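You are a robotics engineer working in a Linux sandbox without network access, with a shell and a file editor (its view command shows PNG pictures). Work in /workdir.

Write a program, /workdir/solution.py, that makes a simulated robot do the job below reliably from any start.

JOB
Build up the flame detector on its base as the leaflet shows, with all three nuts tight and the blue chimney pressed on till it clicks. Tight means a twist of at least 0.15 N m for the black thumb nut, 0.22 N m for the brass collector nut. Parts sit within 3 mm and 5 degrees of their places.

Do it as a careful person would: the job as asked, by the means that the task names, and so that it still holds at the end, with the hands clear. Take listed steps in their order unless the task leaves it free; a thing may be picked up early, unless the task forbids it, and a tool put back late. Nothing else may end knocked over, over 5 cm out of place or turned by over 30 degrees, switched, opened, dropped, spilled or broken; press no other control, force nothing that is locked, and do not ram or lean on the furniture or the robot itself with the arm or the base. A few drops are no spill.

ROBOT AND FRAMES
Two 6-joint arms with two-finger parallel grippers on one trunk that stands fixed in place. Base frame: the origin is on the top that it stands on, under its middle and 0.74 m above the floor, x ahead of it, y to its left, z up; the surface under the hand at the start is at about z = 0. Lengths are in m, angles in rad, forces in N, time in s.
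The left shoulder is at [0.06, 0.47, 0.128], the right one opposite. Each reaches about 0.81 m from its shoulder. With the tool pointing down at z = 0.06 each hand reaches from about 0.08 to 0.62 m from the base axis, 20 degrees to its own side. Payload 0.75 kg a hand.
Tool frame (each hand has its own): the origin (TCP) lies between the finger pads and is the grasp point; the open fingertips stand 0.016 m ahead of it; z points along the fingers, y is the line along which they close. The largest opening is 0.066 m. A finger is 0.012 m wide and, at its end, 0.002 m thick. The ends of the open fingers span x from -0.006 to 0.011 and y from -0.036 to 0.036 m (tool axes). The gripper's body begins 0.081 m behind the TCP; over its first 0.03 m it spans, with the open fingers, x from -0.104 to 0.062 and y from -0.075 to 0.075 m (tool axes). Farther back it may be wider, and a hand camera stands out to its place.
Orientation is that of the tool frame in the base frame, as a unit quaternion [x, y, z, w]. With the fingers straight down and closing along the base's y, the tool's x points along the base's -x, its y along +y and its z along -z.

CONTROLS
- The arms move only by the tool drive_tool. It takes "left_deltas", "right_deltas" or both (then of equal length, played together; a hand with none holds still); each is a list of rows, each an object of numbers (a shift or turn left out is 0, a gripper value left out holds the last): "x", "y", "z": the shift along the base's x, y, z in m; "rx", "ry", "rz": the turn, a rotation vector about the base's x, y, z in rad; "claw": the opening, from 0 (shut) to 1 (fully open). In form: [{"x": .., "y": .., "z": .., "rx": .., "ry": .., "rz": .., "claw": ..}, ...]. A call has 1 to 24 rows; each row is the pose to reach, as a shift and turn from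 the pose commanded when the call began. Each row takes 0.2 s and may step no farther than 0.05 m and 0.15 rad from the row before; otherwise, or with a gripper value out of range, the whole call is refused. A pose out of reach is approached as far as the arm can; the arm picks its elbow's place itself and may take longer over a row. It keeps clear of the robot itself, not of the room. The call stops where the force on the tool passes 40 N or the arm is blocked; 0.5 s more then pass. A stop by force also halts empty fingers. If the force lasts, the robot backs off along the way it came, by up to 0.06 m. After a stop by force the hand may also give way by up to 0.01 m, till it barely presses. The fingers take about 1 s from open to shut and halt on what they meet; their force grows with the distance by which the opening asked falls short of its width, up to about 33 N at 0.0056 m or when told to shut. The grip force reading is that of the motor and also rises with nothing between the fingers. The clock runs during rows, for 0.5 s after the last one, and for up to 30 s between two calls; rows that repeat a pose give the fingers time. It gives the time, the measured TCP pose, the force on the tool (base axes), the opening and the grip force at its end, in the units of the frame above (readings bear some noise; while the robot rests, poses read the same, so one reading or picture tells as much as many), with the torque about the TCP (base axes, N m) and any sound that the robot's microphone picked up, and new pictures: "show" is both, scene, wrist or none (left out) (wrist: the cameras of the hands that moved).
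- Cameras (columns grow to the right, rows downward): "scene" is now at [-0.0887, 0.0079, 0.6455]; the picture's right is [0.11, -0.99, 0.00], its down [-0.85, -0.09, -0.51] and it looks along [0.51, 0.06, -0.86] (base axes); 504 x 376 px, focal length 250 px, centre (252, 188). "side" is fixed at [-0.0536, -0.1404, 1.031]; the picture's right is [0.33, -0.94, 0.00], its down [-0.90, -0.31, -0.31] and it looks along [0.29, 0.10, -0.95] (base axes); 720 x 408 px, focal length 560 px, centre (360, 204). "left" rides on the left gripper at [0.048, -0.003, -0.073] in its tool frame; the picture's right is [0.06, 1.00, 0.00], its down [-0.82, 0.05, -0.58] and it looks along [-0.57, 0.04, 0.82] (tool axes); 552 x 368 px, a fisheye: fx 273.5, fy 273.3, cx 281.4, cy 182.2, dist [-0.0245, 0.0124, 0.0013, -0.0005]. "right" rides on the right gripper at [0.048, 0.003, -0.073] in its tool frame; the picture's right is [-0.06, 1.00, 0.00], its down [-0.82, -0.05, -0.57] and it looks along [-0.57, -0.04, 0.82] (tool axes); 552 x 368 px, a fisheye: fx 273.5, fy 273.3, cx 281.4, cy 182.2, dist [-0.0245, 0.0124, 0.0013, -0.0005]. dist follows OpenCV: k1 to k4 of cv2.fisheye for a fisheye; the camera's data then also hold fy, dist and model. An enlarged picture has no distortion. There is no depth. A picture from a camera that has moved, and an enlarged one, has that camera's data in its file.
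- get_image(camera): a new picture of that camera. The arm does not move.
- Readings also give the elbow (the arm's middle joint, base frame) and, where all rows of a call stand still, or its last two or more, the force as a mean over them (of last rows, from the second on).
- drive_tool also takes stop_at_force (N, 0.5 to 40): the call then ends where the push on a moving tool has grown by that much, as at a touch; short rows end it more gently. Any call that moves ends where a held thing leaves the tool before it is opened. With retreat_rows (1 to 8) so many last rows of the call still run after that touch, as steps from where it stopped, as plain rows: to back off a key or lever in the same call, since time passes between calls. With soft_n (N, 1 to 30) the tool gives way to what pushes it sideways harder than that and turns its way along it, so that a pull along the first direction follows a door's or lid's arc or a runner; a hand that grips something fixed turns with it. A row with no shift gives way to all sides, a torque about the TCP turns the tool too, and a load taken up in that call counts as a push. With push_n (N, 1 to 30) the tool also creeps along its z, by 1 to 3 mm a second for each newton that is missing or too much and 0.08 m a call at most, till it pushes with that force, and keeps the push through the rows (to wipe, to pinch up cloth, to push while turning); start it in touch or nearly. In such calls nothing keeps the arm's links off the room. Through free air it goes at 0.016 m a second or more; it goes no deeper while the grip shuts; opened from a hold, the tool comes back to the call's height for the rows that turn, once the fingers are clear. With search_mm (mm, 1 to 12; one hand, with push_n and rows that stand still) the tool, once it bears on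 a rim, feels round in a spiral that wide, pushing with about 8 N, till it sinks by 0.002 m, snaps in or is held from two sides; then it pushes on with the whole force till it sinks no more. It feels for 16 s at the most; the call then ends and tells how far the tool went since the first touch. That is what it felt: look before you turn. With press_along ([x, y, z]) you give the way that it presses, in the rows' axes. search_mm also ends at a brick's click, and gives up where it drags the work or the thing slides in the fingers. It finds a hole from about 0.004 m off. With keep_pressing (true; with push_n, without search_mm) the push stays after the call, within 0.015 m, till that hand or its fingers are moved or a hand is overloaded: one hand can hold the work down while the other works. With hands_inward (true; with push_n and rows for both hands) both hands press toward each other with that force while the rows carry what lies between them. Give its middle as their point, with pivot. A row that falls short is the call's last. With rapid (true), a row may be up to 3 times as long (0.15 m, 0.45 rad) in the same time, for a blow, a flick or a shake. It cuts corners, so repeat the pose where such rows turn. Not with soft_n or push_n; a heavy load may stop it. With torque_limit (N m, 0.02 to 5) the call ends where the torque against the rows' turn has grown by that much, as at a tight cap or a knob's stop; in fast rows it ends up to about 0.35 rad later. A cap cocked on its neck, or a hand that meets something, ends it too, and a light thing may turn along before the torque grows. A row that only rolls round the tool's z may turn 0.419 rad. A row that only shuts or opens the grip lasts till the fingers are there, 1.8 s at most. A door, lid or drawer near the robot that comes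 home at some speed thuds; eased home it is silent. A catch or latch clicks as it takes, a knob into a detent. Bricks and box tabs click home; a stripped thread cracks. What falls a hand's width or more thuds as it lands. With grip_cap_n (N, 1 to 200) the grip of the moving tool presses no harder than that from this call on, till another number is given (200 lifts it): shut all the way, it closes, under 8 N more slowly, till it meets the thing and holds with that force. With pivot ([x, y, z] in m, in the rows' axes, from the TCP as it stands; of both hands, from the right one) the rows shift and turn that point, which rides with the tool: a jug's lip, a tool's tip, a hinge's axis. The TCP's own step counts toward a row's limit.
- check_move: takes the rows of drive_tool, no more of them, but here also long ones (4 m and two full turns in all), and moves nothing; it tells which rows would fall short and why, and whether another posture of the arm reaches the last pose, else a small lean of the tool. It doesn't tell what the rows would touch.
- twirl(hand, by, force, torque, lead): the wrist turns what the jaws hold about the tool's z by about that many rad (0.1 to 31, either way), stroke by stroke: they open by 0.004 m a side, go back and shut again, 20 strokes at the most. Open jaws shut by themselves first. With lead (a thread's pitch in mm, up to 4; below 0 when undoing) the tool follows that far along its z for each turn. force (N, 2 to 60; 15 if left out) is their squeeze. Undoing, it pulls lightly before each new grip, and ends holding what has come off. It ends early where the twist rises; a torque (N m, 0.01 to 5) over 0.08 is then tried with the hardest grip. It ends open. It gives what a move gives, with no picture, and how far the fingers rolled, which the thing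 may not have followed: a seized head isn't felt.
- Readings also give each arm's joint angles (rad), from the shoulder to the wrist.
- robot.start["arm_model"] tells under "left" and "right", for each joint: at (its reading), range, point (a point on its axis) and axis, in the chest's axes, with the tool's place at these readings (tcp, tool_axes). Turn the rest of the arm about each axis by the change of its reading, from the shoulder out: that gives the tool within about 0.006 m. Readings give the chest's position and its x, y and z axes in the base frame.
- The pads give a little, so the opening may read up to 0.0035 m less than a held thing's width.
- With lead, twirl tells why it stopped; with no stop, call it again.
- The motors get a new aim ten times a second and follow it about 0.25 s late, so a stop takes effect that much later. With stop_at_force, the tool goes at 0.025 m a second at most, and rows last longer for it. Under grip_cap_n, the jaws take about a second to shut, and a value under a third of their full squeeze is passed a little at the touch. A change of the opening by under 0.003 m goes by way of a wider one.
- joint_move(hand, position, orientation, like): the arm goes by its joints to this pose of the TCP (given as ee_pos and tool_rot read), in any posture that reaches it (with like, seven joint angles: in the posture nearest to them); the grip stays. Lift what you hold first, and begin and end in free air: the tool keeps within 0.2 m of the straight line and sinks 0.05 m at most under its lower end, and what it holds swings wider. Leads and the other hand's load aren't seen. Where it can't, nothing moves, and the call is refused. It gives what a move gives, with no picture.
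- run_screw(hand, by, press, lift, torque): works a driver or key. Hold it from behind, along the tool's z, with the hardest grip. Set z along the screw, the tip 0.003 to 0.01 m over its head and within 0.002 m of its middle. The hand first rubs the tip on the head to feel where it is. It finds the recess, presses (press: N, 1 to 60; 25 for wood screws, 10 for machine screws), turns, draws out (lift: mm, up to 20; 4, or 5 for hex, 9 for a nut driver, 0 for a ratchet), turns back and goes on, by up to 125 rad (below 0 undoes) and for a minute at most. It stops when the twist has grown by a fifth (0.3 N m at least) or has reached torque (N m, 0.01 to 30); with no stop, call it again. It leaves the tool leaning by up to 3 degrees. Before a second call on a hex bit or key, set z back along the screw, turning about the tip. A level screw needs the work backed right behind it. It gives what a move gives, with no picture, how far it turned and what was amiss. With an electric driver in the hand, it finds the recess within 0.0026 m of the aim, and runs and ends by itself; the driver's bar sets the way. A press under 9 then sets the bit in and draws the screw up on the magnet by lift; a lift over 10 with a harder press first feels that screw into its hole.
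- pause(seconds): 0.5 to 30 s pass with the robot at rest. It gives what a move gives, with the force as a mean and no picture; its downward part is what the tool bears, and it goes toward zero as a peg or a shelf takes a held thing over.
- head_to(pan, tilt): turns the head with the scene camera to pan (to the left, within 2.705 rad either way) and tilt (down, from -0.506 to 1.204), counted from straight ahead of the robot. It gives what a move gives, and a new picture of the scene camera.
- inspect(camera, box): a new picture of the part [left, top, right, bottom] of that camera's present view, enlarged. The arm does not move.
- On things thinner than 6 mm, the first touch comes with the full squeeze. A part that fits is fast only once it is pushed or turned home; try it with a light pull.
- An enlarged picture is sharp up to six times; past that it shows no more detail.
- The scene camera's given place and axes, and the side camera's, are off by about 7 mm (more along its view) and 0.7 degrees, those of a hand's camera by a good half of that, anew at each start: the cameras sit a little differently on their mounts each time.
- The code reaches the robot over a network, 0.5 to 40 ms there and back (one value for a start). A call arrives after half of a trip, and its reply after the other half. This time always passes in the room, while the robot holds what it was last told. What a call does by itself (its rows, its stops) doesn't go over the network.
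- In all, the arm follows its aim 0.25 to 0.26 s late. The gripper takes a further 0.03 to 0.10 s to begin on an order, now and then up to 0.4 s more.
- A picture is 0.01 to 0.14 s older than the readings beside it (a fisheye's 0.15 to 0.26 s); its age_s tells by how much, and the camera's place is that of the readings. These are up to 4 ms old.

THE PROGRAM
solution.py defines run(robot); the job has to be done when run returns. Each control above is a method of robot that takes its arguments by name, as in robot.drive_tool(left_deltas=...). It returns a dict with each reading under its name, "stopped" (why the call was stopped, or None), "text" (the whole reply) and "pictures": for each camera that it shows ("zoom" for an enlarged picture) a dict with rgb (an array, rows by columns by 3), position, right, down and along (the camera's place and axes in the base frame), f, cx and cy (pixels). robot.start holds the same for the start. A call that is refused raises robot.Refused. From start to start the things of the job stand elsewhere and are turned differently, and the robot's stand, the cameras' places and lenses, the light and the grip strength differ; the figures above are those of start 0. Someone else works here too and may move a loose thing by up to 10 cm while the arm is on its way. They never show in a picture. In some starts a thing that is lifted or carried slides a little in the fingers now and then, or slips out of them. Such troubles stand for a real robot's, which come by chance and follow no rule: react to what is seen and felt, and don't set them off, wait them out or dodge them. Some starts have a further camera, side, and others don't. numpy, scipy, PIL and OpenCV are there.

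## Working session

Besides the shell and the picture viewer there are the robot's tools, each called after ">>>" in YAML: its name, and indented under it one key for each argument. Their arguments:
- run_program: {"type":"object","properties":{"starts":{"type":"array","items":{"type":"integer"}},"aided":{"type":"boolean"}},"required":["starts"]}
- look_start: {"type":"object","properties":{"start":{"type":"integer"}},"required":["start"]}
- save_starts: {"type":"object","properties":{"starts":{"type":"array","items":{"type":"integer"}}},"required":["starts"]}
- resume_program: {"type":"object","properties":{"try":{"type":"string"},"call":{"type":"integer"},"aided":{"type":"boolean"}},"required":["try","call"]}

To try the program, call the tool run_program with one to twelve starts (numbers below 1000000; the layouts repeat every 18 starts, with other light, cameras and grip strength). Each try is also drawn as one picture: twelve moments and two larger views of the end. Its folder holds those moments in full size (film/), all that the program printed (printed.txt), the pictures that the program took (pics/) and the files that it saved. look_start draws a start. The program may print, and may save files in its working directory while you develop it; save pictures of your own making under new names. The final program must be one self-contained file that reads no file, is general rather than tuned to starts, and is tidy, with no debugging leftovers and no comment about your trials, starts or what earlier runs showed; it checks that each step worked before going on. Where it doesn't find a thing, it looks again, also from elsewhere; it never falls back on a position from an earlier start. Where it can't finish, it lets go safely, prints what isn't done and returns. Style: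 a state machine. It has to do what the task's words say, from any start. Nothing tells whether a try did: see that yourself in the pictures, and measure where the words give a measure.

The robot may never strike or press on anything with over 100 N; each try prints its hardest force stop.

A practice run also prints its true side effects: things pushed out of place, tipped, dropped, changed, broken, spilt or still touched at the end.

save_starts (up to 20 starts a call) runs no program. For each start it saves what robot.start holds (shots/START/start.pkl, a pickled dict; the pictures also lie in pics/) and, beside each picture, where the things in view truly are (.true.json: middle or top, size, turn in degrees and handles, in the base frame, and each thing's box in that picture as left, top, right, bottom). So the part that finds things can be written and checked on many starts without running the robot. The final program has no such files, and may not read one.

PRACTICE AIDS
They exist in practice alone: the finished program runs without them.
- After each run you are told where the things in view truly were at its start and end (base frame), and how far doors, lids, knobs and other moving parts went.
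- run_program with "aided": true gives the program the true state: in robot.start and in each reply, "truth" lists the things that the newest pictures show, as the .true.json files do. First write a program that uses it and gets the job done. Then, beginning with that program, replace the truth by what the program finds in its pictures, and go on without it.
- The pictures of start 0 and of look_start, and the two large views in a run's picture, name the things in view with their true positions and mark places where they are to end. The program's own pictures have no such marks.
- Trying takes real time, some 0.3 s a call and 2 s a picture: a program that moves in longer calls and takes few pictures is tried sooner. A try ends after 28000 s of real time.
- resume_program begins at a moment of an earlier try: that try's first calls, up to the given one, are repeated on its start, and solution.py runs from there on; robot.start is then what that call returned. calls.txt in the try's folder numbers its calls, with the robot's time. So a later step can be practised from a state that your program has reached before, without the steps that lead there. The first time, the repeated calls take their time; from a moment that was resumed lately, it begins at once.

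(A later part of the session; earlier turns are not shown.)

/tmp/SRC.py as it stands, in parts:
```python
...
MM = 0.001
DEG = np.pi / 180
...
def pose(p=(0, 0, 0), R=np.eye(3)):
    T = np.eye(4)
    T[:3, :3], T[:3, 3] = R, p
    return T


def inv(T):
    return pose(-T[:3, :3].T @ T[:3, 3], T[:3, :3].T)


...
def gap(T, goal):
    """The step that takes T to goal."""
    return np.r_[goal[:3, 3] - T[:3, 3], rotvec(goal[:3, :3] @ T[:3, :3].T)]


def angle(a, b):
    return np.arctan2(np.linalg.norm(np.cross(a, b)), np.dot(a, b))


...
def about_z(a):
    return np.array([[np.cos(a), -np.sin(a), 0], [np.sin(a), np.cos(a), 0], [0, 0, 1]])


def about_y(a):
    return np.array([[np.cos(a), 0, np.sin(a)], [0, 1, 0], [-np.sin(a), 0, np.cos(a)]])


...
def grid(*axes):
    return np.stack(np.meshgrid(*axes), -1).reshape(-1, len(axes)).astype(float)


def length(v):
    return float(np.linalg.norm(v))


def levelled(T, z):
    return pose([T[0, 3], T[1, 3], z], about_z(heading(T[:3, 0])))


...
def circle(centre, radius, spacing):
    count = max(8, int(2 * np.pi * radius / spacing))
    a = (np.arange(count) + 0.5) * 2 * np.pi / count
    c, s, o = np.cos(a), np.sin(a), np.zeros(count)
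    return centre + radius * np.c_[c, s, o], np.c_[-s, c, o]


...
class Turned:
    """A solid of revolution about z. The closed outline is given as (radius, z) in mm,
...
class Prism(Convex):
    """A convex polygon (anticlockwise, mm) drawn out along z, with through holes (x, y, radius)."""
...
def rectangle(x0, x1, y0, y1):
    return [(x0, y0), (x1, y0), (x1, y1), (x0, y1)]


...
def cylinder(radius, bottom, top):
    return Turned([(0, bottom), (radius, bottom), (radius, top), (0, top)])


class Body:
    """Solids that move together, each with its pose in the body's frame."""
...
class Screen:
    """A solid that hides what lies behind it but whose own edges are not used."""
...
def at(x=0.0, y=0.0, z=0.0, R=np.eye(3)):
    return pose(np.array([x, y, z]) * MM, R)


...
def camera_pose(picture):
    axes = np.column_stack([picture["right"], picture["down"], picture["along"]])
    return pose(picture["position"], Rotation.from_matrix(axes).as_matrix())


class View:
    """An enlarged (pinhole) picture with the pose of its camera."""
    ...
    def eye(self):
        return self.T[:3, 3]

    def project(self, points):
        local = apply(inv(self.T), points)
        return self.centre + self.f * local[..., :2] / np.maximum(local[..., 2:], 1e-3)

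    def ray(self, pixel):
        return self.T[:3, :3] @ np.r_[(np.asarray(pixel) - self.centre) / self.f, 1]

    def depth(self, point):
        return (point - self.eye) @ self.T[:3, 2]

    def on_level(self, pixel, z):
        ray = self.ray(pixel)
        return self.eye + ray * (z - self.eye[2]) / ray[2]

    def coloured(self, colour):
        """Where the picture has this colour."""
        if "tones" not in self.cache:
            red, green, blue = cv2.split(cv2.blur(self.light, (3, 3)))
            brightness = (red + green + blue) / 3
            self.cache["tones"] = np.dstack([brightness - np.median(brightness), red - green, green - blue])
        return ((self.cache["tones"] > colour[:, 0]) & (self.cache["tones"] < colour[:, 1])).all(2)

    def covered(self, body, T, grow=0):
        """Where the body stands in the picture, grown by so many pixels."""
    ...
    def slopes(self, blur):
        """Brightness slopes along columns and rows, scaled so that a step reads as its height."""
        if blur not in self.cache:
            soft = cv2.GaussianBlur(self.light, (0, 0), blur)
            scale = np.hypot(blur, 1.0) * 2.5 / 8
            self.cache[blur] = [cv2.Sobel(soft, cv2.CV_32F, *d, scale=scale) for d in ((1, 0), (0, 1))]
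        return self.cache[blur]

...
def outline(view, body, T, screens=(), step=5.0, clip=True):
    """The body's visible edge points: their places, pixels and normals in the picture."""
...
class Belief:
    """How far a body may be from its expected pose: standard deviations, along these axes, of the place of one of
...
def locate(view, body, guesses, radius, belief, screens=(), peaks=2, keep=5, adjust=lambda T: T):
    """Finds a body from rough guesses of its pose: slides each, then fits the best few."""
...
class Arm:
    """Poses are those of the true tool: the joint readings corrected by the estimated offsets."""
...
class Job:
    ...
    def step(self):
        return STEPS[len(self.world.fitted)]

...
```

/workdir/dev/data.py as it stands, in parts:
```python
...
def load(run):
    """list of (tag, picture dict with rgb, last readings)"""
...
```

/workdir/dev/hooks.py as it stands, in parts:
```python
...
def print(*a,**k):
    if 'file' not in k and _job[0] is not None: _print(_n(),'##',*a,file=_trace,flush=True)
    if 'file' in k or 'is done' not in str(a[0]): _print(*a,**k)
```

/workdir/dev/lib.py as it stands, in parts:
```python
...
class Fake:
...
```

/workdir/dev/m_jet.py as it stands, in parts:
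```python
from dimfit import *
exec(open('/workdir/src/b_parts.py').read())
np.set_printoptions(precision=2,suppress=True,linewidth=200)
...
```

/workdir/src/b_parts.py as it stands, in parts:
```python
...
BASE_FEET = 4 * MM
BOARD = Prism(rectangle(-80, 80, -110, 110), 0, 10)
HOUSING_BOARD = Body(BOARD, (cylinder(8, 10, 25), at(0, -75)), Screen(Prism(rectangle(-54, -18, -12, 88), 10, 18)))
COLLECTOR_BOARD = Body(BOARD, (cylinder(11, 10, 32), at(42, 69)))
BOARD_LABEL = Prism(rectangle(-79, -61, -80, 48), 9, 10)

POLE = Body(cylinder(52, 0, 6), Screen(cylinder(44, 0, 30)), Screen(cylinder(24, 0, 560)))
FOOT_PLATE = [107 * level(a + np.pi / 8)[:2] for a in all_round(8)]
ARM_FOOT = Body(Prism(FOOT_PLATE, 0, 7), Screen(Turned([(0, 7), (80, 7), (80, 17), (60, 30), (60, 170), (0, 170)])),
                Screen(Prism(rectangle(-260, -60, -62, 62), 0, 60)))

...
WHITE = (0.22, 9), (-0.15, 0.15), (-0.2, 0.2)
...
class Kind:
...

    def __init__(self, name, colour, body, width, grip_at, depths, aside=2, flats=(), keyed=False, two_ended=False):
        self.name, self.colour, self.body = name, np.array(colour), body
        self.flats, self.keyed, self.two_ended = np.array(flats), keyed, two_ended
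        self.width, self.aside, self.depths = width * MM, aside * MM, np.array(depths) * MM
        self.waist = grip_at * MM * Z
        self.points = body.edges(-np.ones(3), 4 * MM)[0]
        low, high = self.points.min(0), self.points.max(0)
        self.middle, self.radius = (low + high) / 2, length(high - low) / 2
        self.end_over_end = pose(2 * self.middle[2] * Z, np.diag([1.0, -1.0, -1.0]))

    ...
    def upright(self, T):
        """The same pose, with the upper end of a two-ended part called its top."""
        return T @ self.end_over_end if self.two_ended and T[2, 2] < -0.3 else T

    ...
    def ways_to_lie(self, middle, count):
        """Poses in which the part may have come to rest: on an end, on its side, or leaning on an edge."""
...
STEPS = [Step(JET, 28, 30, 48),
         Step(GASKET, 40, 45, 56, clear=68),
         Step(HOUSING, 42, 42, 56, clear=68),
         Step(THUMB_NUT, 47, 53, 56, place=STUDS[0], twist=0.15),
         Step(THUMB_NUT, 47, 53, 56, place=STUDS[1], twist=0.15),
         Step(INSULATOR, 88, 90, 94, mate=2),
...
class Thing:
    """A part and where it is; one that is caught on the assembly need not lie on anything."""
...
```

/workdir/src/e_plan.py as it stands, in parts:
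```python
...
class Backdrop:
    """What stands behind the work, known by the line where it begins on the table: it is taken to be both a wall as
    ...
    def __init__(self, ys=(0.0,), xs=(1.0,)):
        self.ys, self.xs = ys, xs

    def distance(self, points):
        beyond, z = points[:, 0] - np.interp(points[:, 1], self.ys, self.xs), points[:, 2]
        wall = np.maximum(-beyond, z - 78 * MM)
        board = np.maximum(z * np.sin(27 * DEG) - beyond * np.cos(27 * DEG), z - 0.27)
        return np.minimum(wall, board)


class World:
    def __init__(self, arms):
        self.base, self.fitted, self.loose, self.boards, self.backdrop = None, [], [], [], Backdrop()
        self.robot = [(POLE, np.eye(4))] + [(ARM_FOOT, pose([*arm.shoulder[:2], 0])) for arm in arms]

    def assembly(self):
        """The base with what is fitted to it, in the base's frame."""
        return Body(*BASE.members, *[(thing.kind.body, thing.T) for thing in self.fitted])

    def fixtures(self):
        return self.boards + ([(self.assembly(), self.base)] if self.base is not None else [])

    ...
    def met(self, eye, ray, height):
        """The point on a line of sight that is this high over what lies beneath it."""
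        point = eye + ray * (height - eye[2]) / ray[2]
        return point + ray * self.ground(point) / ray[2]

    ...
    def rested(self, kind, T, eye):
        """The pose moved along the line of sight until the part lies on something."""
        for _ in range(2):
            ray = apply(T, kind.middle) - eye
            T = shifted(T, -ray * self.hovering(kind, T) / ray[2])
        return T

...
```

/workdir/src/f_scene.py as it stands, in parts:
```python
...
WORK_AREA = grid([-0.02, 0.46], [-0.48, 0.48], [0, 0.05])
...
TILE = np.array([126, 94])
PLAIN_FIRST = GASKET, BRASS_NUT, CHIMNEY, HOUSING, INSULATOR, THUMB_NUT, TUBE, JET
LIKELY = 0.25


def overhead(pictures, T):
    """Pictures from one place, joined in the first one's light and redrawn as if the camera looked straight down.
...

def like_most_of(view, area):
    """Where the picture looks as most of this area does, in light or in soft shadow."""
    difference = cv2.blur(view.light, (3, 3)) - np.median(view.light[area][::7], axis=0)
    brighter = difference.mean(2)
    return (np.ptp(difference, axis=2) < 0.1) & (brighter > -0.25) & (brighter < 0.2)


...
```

View /tmp/m.png

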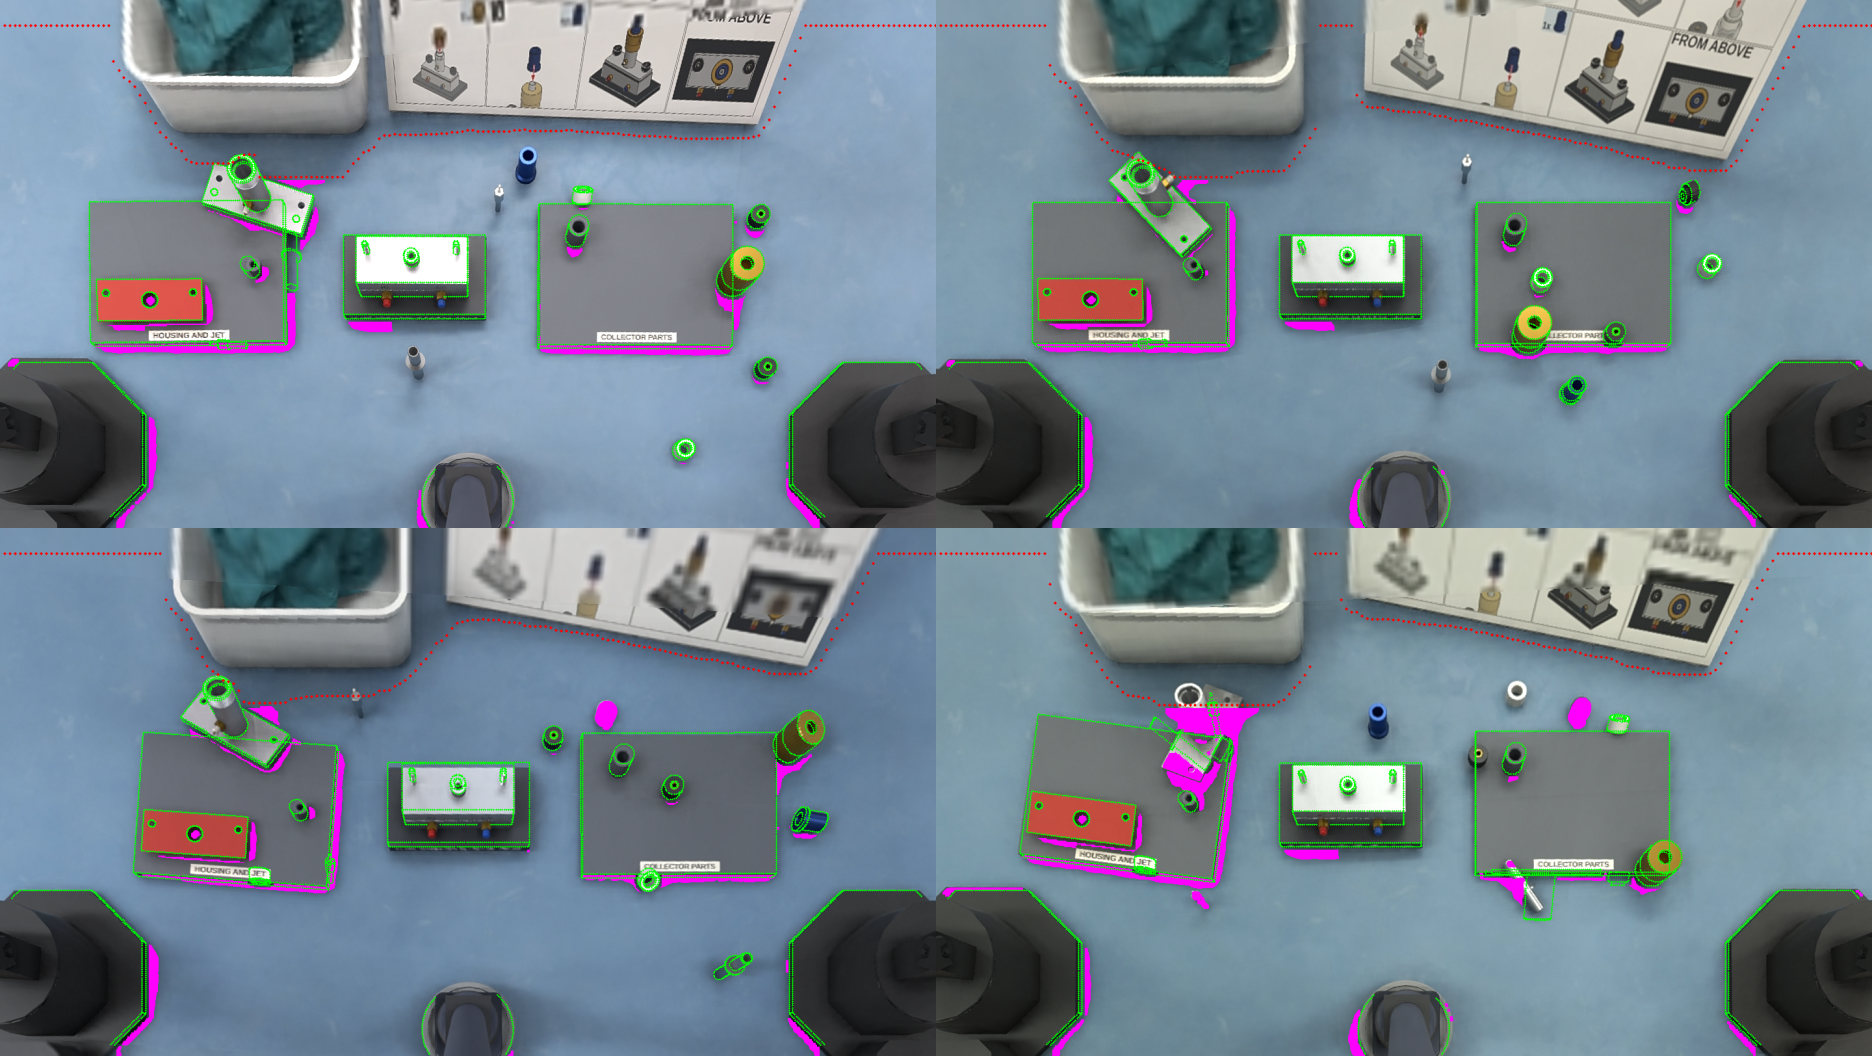

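```bash
cd /workdir && python3 - <<'E'
import re
p='src/b_parts.py'; s=open(p).read()
s=s.replace("POLE = Body(cylinder(52, 0, 6), Screen(cylinder(44, 0, 30)), Screen(cylinder(24, 0, 560)))",
"POLE = Body(cylinder(52, 0, 6), cylinder(44, 0, 30), (cylinder(28, 0, 560), at(R=about_y(-15 * DEG))))")
s=s.replace("""ARM_FOOT = Body(Prism(FOOT_PLATE, 0, 7), Screen(Turned([(0, 7), (80, 7), (80, 17), (60, 30), (60, 170), (0, 170)])),
                Screen(Prism(rectangle(-260, -60, -62, 62), 0, 60)))""",
"""ARM_FOOT = Body(Prism(FOOT_PLATE, 0, 7), Turned([(0, 7), (80, 7), (80, 17), (60, 30), (60, 170), (0, 170)]),
                Prism(rectangle(-260, -60, -62, 62), 0, 60))""")
open(p,'w').write(s)
p='src/f_scene.py'; s=open(p).read()
a=s.index("def like_most_of")
s=s[:a]+'''def grown(mask, pixels):
    disc = cv2.getStructuringElement(cv2.MORPH_ELLIPSE, (2 * abs(pixels) + 1,) * 2)
    return (cv2.dilate if pixels > 0 else cv2.erode)(mask.astype(np.uint8), disc) > 0


def like_most_of(view, area):
    """Where the picture has the colour of most of this area, as (in light or in shadow, in light)."""
    colour = np.log(cv2.blur(view.rgb, (3, 3)).astype(np.float32) + 4)
    difference = colour - np.median(colour[area][::7], axis=0)
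    brighter = difference.mean(2)
    alike = (np.ptp(difference, axis=2) < 0.13) & (brighter < 0.22)
    return alike, alike & (brighter > -0.2)


def foreground(view, world, screens=()):
    """Where the picture shows something other than the table, the fixtures and soft shadows."""
    scale = view.f / view.depth(view.on_level(view.size / 2, 0.02)) * MM
    gx, gy = view.slopes(0.8)
    sharp = (gx * gx + gy * gy).mean(2) > SHARP ** 2
    table, lit = like_most_of(view, np.ones_like(sharp))
    known = [*world.robot, *screens, (world.assembly(), world.base)]
    for body, T in world.boards:
        board = view.covered(BOARD, T)
        if board.sum() > 200:
            outer, inner = grown(board, int(3 * scale)), grown(board, -int(3 * scale))
            own, own_lit = like_most_of(view, board)
            label = view.covered(BOARD_LABEL, T) & grown(view.coloured(WHITE), int(3 * scale))
            table, lit = (table & ~inner) | (own & outer) | label, (lit & ~inner) | (own_lit & outer)
            sharp &= ~(view.covered(BOARD_RIM, T, int(2 * scale)) | label)
            known.append((body.members[1][0], T @ body.members[1][1]))
    known = np.any([view.covered(body, T, int(2 * scale)) for body, T in known], 0)
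    textured = grown(grown(grown(grown(sharp & ~known, 1), -1), int(5 * scale)), -int(5 * scale))
    return grown(grown(~known & (~table | (textured & ~lit)), -1), 1)


def share_coloured(view, kind, T, hidden):
    """The share of the part's visible outline that is filled with its colour."""
    inside = view.covered(kind.body, T) & ~hidden
    return (view.coloured(kind.colour) & inside).sum() / max(inside.sum(), 1)


def candidates(view, world, kind, unexplained, behind, screens, count):
    """Fits of a kind of part at the places where the picture has most of its colour, the likeliest first."""
    size = int(1.3 * kind.radius * view.f / view.depth(view.on_level(view.size / 2, 0.02))) | 1
    pixels = (unexplained & view.coloured(kind.colour)).astype(np.float32)
    heat = cv2.GaussianBlur(pixels * ~behind, (0, 0), size / 3)
    found = []
    for _ in range(count):
        _, warmth, _, pixel = cv2.minMaxLoc(heat)
        if warmth < 0.04:
            break
        cv2.circle(heat, pixel, size * 4 // 5, 0, -1)
        middle = world.met(view.eye, view.ray(pixel), kind.middle[2])
        fitted = locate(view, kind.body, kind.ways_to_lie(middle, 12), 0.7 * kind.radius,
                        Belief([5 * MM, 5 * MM, 2 * MM], 8 * DEG, point=kind.middle), screens, 1, 6,
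                        lambda T: world.rested(kind, T, view.eye))
        inside = view.covered(kind.body, fitted.T)
        fitted.support *= min(1.0, pixels[inside].sum() / max(0.6 * inside.sum(), 1))
        found.append(fitted)
    return sorted(found, key=lambda fitted: -fitted.support)


class Scene:
    """Surveys the table with the head's camera."""

    def __init__(self, robot, world):
        self.robot, self.world, self.pictures, self.doubted = robot, world, [], []

    def photograph(self):
        whole = self.robot.head_to(pan=0.0, tilt=1.08)["pictures"]["scene"]
        view = View(whole, camera_pose(whole))
        pixels = view.project(WORK_AREA)
        low, high = np.clip([pixels.min(0), pixels.max(0)], 0, view.size)
        counts = np.ceil((high - low - 8) / (TILE - 8)).astype(int)
        corners = grid(*[np.linspace(low[k], high[k] - TILE[k], counts[k]) for k in (0, 1)])
        boxes = [[int(v) for v in (*corner, *(corner + TILE))] for corner in corners]
        self.pictures = [whole] + [self.robot.inspect(camera="scene", box=box)["pictures"]["zoom"] for box in boxes]

    def find_base(self, view):
        body = self.world.assembly()
        guesses = [pose([0.23, 0, BASE_FEET], about_z(a)) for a in np.arange(-28, 29, 4) * DEG]
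        found = locate(view, body, guesses, 0.16, Belief([0.01, 0.01, MM], np.array([0.2, 0.2, 4]) * DEG),
                       adjust=lambda T: pose(view.on_level(view.project(T[:3, 3]), BASE_FEET), T[:3, :3]))
        return levelled(found.T, BASE_FEET) if found.support > 0.3 else None

    def find_boards(self, view):
        boards, belief = [], Belief([0.01, 0.01, MM], np.array([0.2, 0.2, 4]) * DEG)
        for body, side in ((HOUSING_BOARD, 1), (COLLECTOR_BOARD, -1)):
            place = self.world.base[:3, 3] * [1, 1, 0] + side * 0.26 * Y
            guesses = [pose(place, about_z(a)) for a in np.arange(-15, 16, 3) * DEG]
            found = locate(view, body, guesses, 0.07, belief,
                           adjust=lambda T: pose(view.on_level(view.project(T[:3, 3]), 0), T[:3, :3]))
            if found.support > 0.25:
                boards.append((body, levelled(found.T, 0)))
        return boards

    def find_backdrop(self, view, free):
        """Follows each column of the view from behind the work down to where the table shows."""
        first, last = [int(view.project(np.array([x, 0, 0]))[1]) for x in (0.55, self.world.base[0, 3] + 0.12)]
        shows = grown(free, -3)[first:last]
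        rows = np.where(shows.any(0), shows.argmax(0), last - first).astype(np.float32)
        rows = first + cv2.dilate(median_filter(rows, 61)[None], np.ones((1, 25)))[0]
        points = np.array([view.on_level((column, rows[column]), 0) for column in range(len(rows) - 1, 0, -8)])
        self.world.backdrop = Backdrop(points[:, 1], points[:, 0])

    def find_parts(self, view, kinds, screens=()):
        """Adds to the loose parts those of these kinds that the view shows. Gives where they are in the picture."""
        world, taken = self.world, np.zeros(view.size[::-1], bool)
        unexplained = foreground(view, world, [*screens, *[(thing.kind.body, thing.T) for thing in world.loose]])
        behind = view.covered(world.backdrop, np.eye(4))
        for kind in kinds:
            wanted = sum(step.kind is kind for step in STEPS[len(world.fitted):])
            wanted -= sum(thing.kind is kind for thing in world.loose)
            for found in candidates(view, world, kind, unexplained & ~taken, behind, screens, 2 * wanted + 4 if wanted else 0):
                thing = Thing(kind, kind.upright(found.T))
                others = world.loose + [other for other in self.doubted if other.kind is kind]
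                if wanted and found.support > LIKELY \\
                        and all(length(thing.middle - other.middle) > 14 * MM for other in others):
                    wanted -= 1
                    world.loose.append(thing)
                    taken |= view.covered(kind.body, found.T, 4)
        return taken

    def study(self, view):
        world = self.world
        table = like_most_of(view, np.ones(view.size[::-1], bool))[0]
        world.boards, world.loose = self.find_boards(view), []
        self.find_backdrop(view, table)
        self.find_backdrop(view, table | self.find_parts(view, PLAIN_FIRST))
'''
s=s.replace("LIKELY = 0.25\n","LIKELY = 0.25\nSHARP = 0.12\n")
open(p,'w').write(s)
p='src/b_parts.py'; s=open(p).read()
s=s.replace("BOARD_LABEL = ","BOARD_RIM = Body(*[Prism(rectangle(*span), 0, 10) for span in (\n    (-80, -79, -110, 110), (79, 80, -110, 110), (-80, 80, -110, -109), (-80, 80, 109, 110))])\nBOARD_LABEL = ")
open(p,'w').write(s)
p='src/e_plan.py'; s=open(p).read()
s=s.replace('''        return np.minimum(wall, board)
''','''        return np.minimum(wall, board)

    def hides(self, points, eye):
        """Whether the lines of sight to these points meet the table behind where it begins."""
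        ground = eye + (points - eye) * eye[2] / np.maximum(eye[2] - points[:, 2:], 1e-3)
        return ground[:, 0] > np.interp(ground[:, 1], self.ys, self.xs) - 3 * MM
''')
s=s.replace("        self.ys, self.xs = ys, xs\n","        self.ys, self.xs, self.corners = ys, xs, grid([0.3, 1], [-0.7, 0.7], [0])\n")
open(p,'w').write(s)
E
cat > dev/t_scene.py <<'E'
exec(open('/workdir/dev/lib.py').read())
S=pickle.load(open('/tmp/scenes.pkl','rb')); ims=[]
_c=candidates; cand={}
def candidates(view,world,kind,un,bh,*a):
    r=_c(view,world,kind,un,bh,*a); cand[kind]=[round(float(f.support),2) for f in r]; cand['un']=un&~bh; return r
for run,P,truth,k in [S[int(a)] for a in sys.argv[1:]]:
    r=Fake(0); arms=[Arm(r,s) for s in('left','right')]; w=World(arms); sc=Scene(None,w); sc.pictures=P; t0=time.process_time()
    w.fitted=[Thing(s.kind,s.seat) for s in STEPS[:k]]
    tb=[t for t in truth if t['name']=='detector base'][0]; TB=pose([*tb['centre'][:2],0.004],about_z((tb['yaw']+90)*DEG))
    v=overhead(P,camera_pose(P[0])); B=sc.find_base(v); print(run,'base err',gap(TB,B)[:2]/MM,round(gap(TB,B)[5]/DEG,1),end=' ')
    w.base=TB; v=overhead(P,TB@inv(B)@camera_pose(P[0]))
    sc.study(v); print('cpu %.1f'%(time.process_time()-t0))
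    for kind in PLAIN_FIRST:
        s=''
        for t in w.loose:
            if t.kind is kind:
                tt=min([x for x in truth if x['name']==kind.name]or[dict(centre=0*Z,tilt=0)],key=lambda x:length(x['centre']-t.middle)); s+=' %s %.0f/%d'%(((t.middle-tt['centre'])/MM).round().astype(int),angle(t.T[:3,2],Z)/DEG,tt['tilt'])
        print('   %-8s'%kind.name.split()[-1][:8],s,cand[kind])
    im=v.rgb[:,:,::-1].copy(); im[cand['un']]=(255,0,255)
    for b,T in w.robot+w.fixtures()+[(t.kind.body,t.T) for t in w.loose]:
        for p in outline(v,b,T,step=3)[1]: cv2.circle(im,(int(p[0]),int(p[1])),1,(0,255,0),-1)
    for x,y in zip(w.backdrop.xs,w.backdrop.ys): p=v.project(np.array([x,y,0])); cv2.circle(im,(int(p[0]),int(p[1])),2,(0,0,255),-1)
    ims.append(cv2.resize(im,None,fx=0.65,fy=0.65,interpolation=cv2.INTER_AREA))
if len(ims)%2: ims.append(ims[0]*0)
cv2.imwrite('/tmp/m.png',np.vstack([np.hstack(ims[i:i+2]) for i in range(0,len(ims),2)]))
E
python3 dev/t_scene.py 0 1 2 3
```

```text
005_start0 base err [ 8.  13.2] -0.2 Traceback (most recent call last):
  File "/workdir/dev/t_scene.py", line 12, in <module>
    sc.study(v); print('cpu %.1f'%(time.process_time()-t0))
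    ~~~~~~~~^^^
  File "SRC", line 1369, in study
    self.find_backdrop(view, table | self.find_parts(view, PLAIN_FIRST))
                                     ~~~~~~~~~~~~~~~^^^^^^^^^^^^^^^^^^^
  File "SRC", line 1349, in find_parts
    unexplained = foreground(view, world, [*screens, *[(thing.kind.body, thing.T) for thing in world.loose]])
  File "SRC", line 1267, in foreground
    label = view.covered(BOARD_LABEL, T) & grown(view.coloured(WHITE), int(3 * scale))
                                                 ~~~~~~~~~~~~~^^^^^^^
  File "SRC", line 492, in coloured
    return ((self.cache["tones"] > colour[:, 0]) & (self.cache["tones"] < colour[:, 1])).all(2)
                                   ~~~~~~^^^^^^
TypeError: tuple indices must be integers or slices, not tuple
```

View /tmp/m.png

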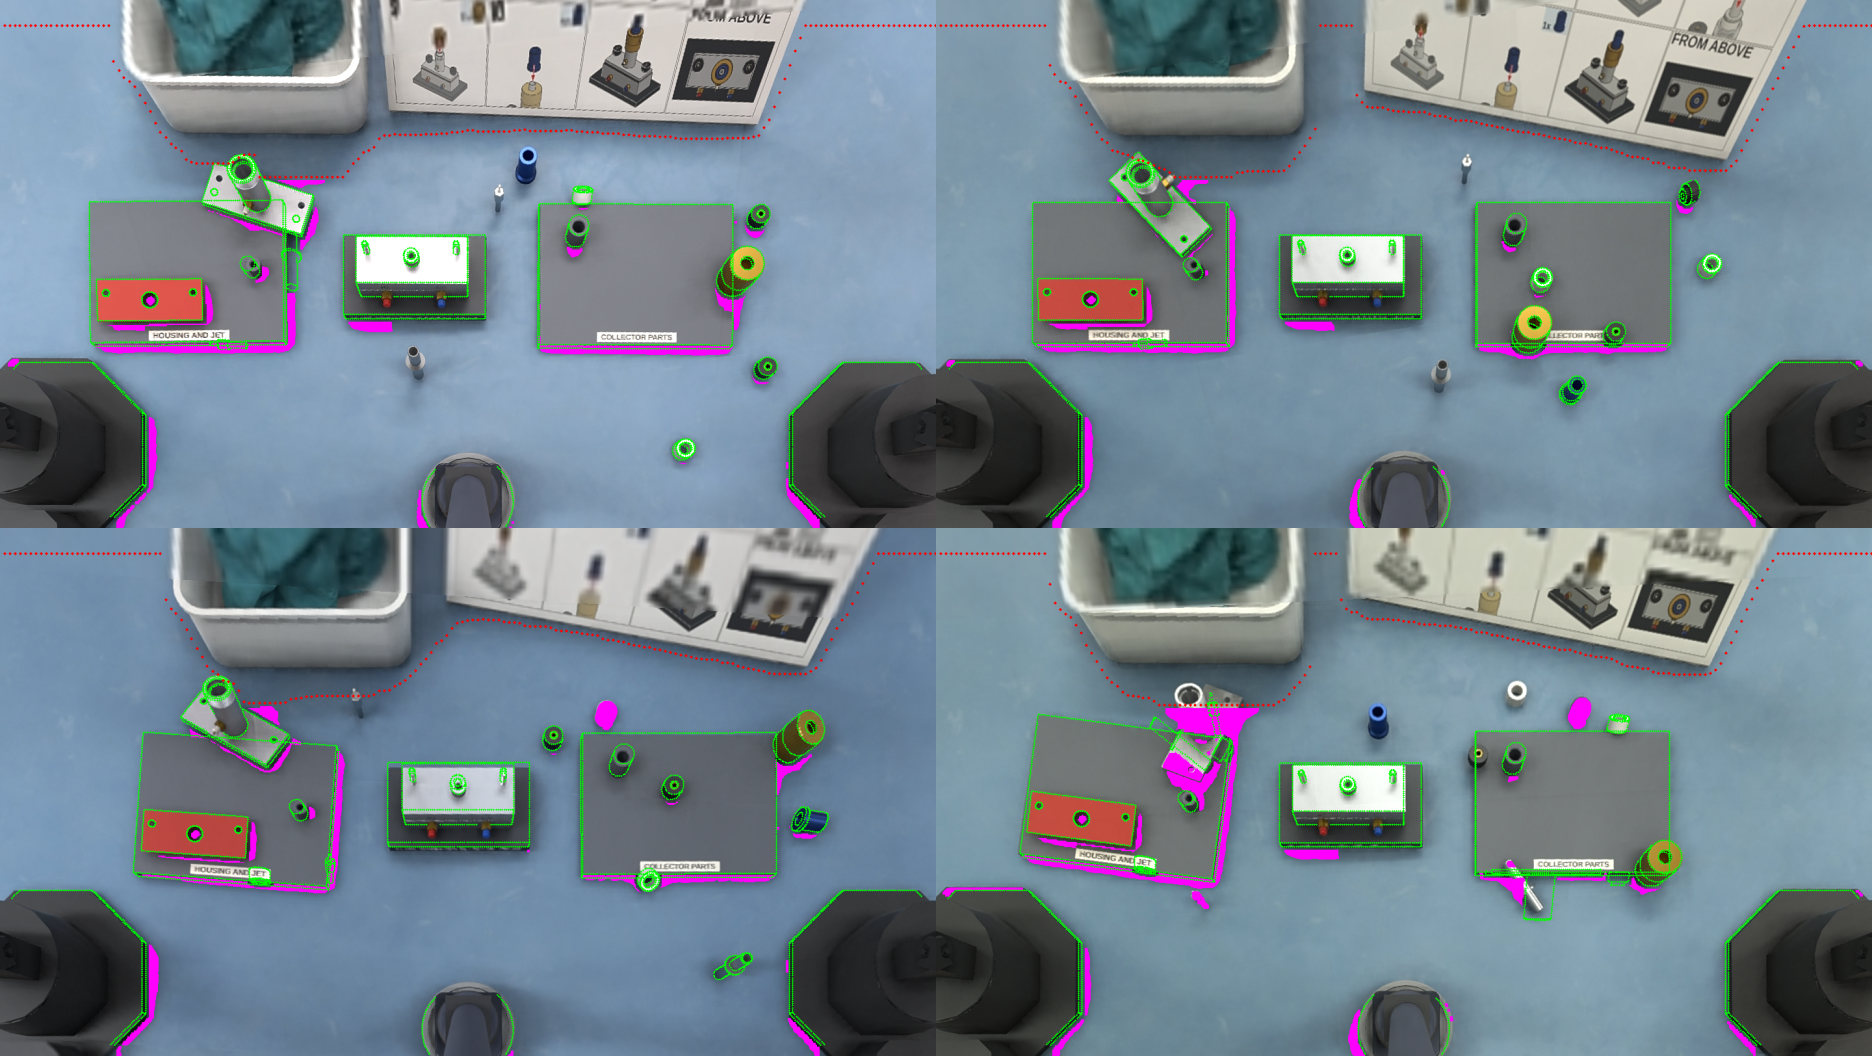

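```bash
cd /workdir && python3 - <<'E'
p='src/c_vision.py'; s=open(p).read()
s=s.replace("""        return ((self.cache["tones"] > colour[:, 0]) & (self.cache["tones"] < colour[:, 1])).all(2)""","""        return cv2.inRange(self.cache["tones"], *np.transpose(colour).astype(float)) > 0""")
open(p,'w').write(s)
p='src/b_parts.py'; s=open(p).read()
s=s.replace("name, np.array(colour), body","name, colour, body")
open(p,'w').write(s)
E
python3 dev/t_scene.py 0 1 2 3 4 5 6 7 | cut -c1-150; python3 -c "
import cv2; m=cv2.imread('/tmp/m.png'); h=m.shape[0]//2; cv2.imwrite('/tmp/m1.png',m[:h]); cv2.imwrite('/tmp/m2.png',m[h:])"
```

```text
005_start0 base err [ 8.  13.2] -0.2 cpu 18.6
   gasket    [ 0 -3  0] 1/0 [0.91, 0.39, 0.37, 0.27, 0.19, 0.01]
   nut       [  6   1 -10] 1/0 [0.71, 0.6, 0.36, 0.3, 0.27, 0.24]
   chimney   [-1  2  0] 2/0 [0.71, 0.71, 0.47, 0.44, 0.35, 0.24]
   housing   [ 8  1 -9] 1/0 [0.72, 0.3, 0.17, 0.1, 0.08, 0.07]
   insulato  [-1  2  0] 40/40 [3 4 0] 1/0 [0.66, 0.64, 0.64, 0.63, 0.62, 0.62, 0.13, 0.0]
   nut       [2 6 0] 1/0 [-1  6  0] 1/0 [0.77, 0.72, 0.66, 0.64, 0.34, 0.05, 0.05, 0.02]
   tube      [ 2 -1 -1] 1/0 [0.62, 0.21, 0.13, 0.07, 0.03, 0.02]
   jet       [-161 -238  -13] 95/0 [0.37, 0.31, 0.23, 0.13, 0.0, 0.0]
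005_start4 base err [13.6  7.5] -0.5 cpu 13.0
   gasket    [ 0 -4  0] 1/0 [0.85, 0.37, 0.34, 0.27, 0.01, 0.0]
   nut       [1 2 0] 2/0 [0.62, 0.61, 0.5, 0.44, 0.39, 0.0]
   chimney   [1 3 0] 2/0 [0.69, 0.69, 0.69, 0.69, 0.36, 0.24]
   housing   [ 1  0 -1] 1/0 [0.69, 0.69, 0.05, 0.04, 0.03, 0.0]
   insulato  [0 2 0] 1/0 [0 4 0] 1/0 [0.62, 0.62, 0.62, 0.62, 0.53, 0.53, 0.53, 0.11]
   nut       [0 3 0] 1/0 [1 3 0] 84/90 [0.66, 0.59, 0.52, 0.27, 0.15, 0.13, 0.1, 0.06]
   tube      [ 2  0 -1] 1/0 [0.54, 0.19, 0.17, 0.16, 0.1, 0.04]
   jet       [-224 -335    0] 176/0 [0.36, 0.35, 0.35, 0.3, 0.3, 0.28]
005_start6 base err [-7.  10.5] 1.0 cpu 12.9
   gasket    [0 2 0] 1/0 [0.86, 0.39, 0.38, 0.18, 0.01, 0.01]
   nut       [ 2 -2 -6] 14/18 [0.56, 0.5, 0.38, 0.38, 0.36, 0.0]
   chimney   [-1  2  1] 95/95 [0.48, 0.48, 0.29, 0.28, 0.28, 0.27]
   housing   [ 8  3 -7] 10/10 [0.5, 0.32, 0.17, 0.1, 0.05, 0.0]
   insulato  [-2  1  0] 1/0 [0 0 0] 41/44 [0.56, 0.56, 0.56, 0.56, 0.48, 0.48, 0.48, 0.35]
   nut       [0 0 0] 3/0 [0 0 0] 5/0 [0.67, 0.66, 0.66, 0.5, 0.11, 0.04, 0.04, 0.04]
   tube      [ 0 -2 -1] 1/0 [0.55, 0.11, 0.11, 0.02, 0.02, 0.0]
   jet       [0 1 0] 1/0 [0.57, 0.28, 0.2, 0.06, 0.02, 0.0]
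005_start7 base err [-0.7 -1.6] -0.3 cpu 12.4
   gasket    [ 2 -1 -1] 1/0 [0.89, 0.89, 0.88, 0.37, 0.34, 0.01]
   nut       [0 7 0] 1/0 [0.58, 0.58, 0.35, 0.34, 0.34, 0.34]
   chimney   [-1  2  0] 2/0 [0.68, 0.68, 0.68, 0.46, 0.41, 0.37]
   housing   [ -13 -786  -15] 104/9 [0.88, 0.7, 0.48, 0.36, 0.04, 0.01]
   insulato  [-3  7  0] 39/39 [-100  362   15] 68/0 [0.65, 0.54, 0.51, 0.22, 0.21, 0.2, 0.16, 0.0]
   nut       [  70 -333    4] 51/0 [  48 -333    4] 51/0 [0.56, 0.55, 0.55, 0.42, 0.42, 0.41, 0.4, 0.31]
   tube      [203 378  11] 48/101 [0.36, 0.31, 0.28, 0.26, 0.26, 0.11]
   jet       [   4 -368   -1] 29/0 [0.4, 0.32, 0.31, 0.3, 0.3, 0.15]
005_start8 base err [-2.3 15.4] 0.2 cpu 12.5
   gasket    [0 0 0] 0/0 [0.91, 0.41, 0.35, 0.19, 0.19, 0.01]
   nut       [-1  1  1] 88/90 [0.56, 0.38, 0.38, 0.31, 0.23, 0.18]
   chimney   [ 1  1 -1] 1/0 [0.77, 0.77, 0.76, 0.76, 0.44, 0.39]
   housing   [-2  0  0] 1/0 [0.72, 0.35, 0.34, 0.17, 0.04, 0.0]
   insulato  [1 0 0] 0/0 [1 1 0] 2/0 [0.7, 0.63, 0.42, 0.06, 0.02, 0.01, 0.0, 0.0]
   nut       [1 0 0] 3/0 [-165  428    4] 59/0 [0.67, 0.67, 0.56, 0.52, 0.51, 0.5, 0.39, 0.32]
   tube      [ 0  2 -1] 1/0 [0.6, 0.44, 0.18, 0.17, 0.07, 0.05]
   jet       [ 230 -256   -1] 25/0 [0.33, 0.16, 0.14, 0.13, 0.07, 0.04]
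010_start3 base err [-5.6 -2.8] -0.0 cpu 12.0
   gasket    [-1 -2  0] 2/0 [0.91, 0.39, 0.35, 0.14, 0.01, 0.0]
   nut       [ 1  1 -1] 1/0 [0.67, 0.67, 0.45, 0.41, 0.4, 0.0]
   chimney   [1 2 0] 1/0 [0.78, 0.78, 0.78, 0.72, 0.43, 0.0]
   housing   [-1 -1 -2] 0/0 [0.77, 0.19, 0.16, 0.04, 0.02, 0.0]
   insulato  [1 1 0] 1/0 [-1  4  0] 1/0 [0.65, 0.65, 0.45, 0.45, 0.45, 0.34, 0.04, 0.03]
   nut       [0 2 0] 1/0 [0 3 0] 1/0 [0.73, 0.73, 0.69, 0.49, 0.37, 0.33, 0.32, 0.0]
   tube      [ 0  1 -1] 1/0 [0.66, 0.15, 0.07, 0.04, 0.01, 0.0]
   jet       [-3 -2  0] 1/0 [0.66, 0.35, 0.34, 0.29, 0.12, 0.02]
010_start11 base err [4.9 2.2] -0.1 cpu 11.4
   gasket    [0 6 0] 2/0 [0.9, 0.38, 0.35, 0.01, 0.01, 0.0]
   nut       [-3 -1  5] 1/0 [0.66, 0.64, 0.63, 0.48, 0.47, 0.4]
   chimney   [ 0 -4  0] 1/0 [0.68, 0.68, 0.68, 0.66, 0.33, 0.29]
   housing   [ 2  8 -1] 1/0 [0.58, 0.58, 0.22, 0.12, 0.07, 0.0]
   insulato  [-2 -5  0] 1/0 [ 1 -3  0] 1/0 [0.65, 0.65, 0.65, 0.56, 0.56, 0.12, 0.05, 0.04]
   nut       [-2 -2  0] 2/0 [ 0 -5  0] 2/0 [0.82, 0.81, 0.81, 0.49, 0.45, 0.45, 0.43, 0.23]
   tube      [ 2  1 -1] 0/0 [0.65, 0.63, 0.17, 0.06, 0.01, 0.0]
   jet       [ 3 -1  0] 0/0 [0.73, 0.31, 0.25, 0.21, 0.16, 0.14]
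010_start11 base err [4.3 3.7] 0.1 cpu 9.8
   gasket    []
   nut       [-2 -2  5] 1/0 [0.66, 0.63, 0.61, 0.48, 0.41, 0.0]
   chimney   [ 0 -6  0] 1/0 [0.7, 0.7, 0.7, 0.67, 0.37, 0.33]
   housing   [0.12, 0.1, 0.06, 0.05, 0.03, 0.01]
   insulato  [-3 -6  0] 1/0 [ 1 -5  0] 1/0 [0.64, 0.64, 0.58, 0.13, 0.07, 0.07, 0.04, 0.04]
   nut       [ 36 112   4] 89/0 [ 2 -2  0] 3/0 [0.42, 0.42, 0.41, 0.4, 0.4, 0.39, 0.32, 0.26]
   tube      [ 3  0 -1] 2/0 [0.35, 0.33, 0.1, 0.05, 0.04, 0.01]
   jet       []
```

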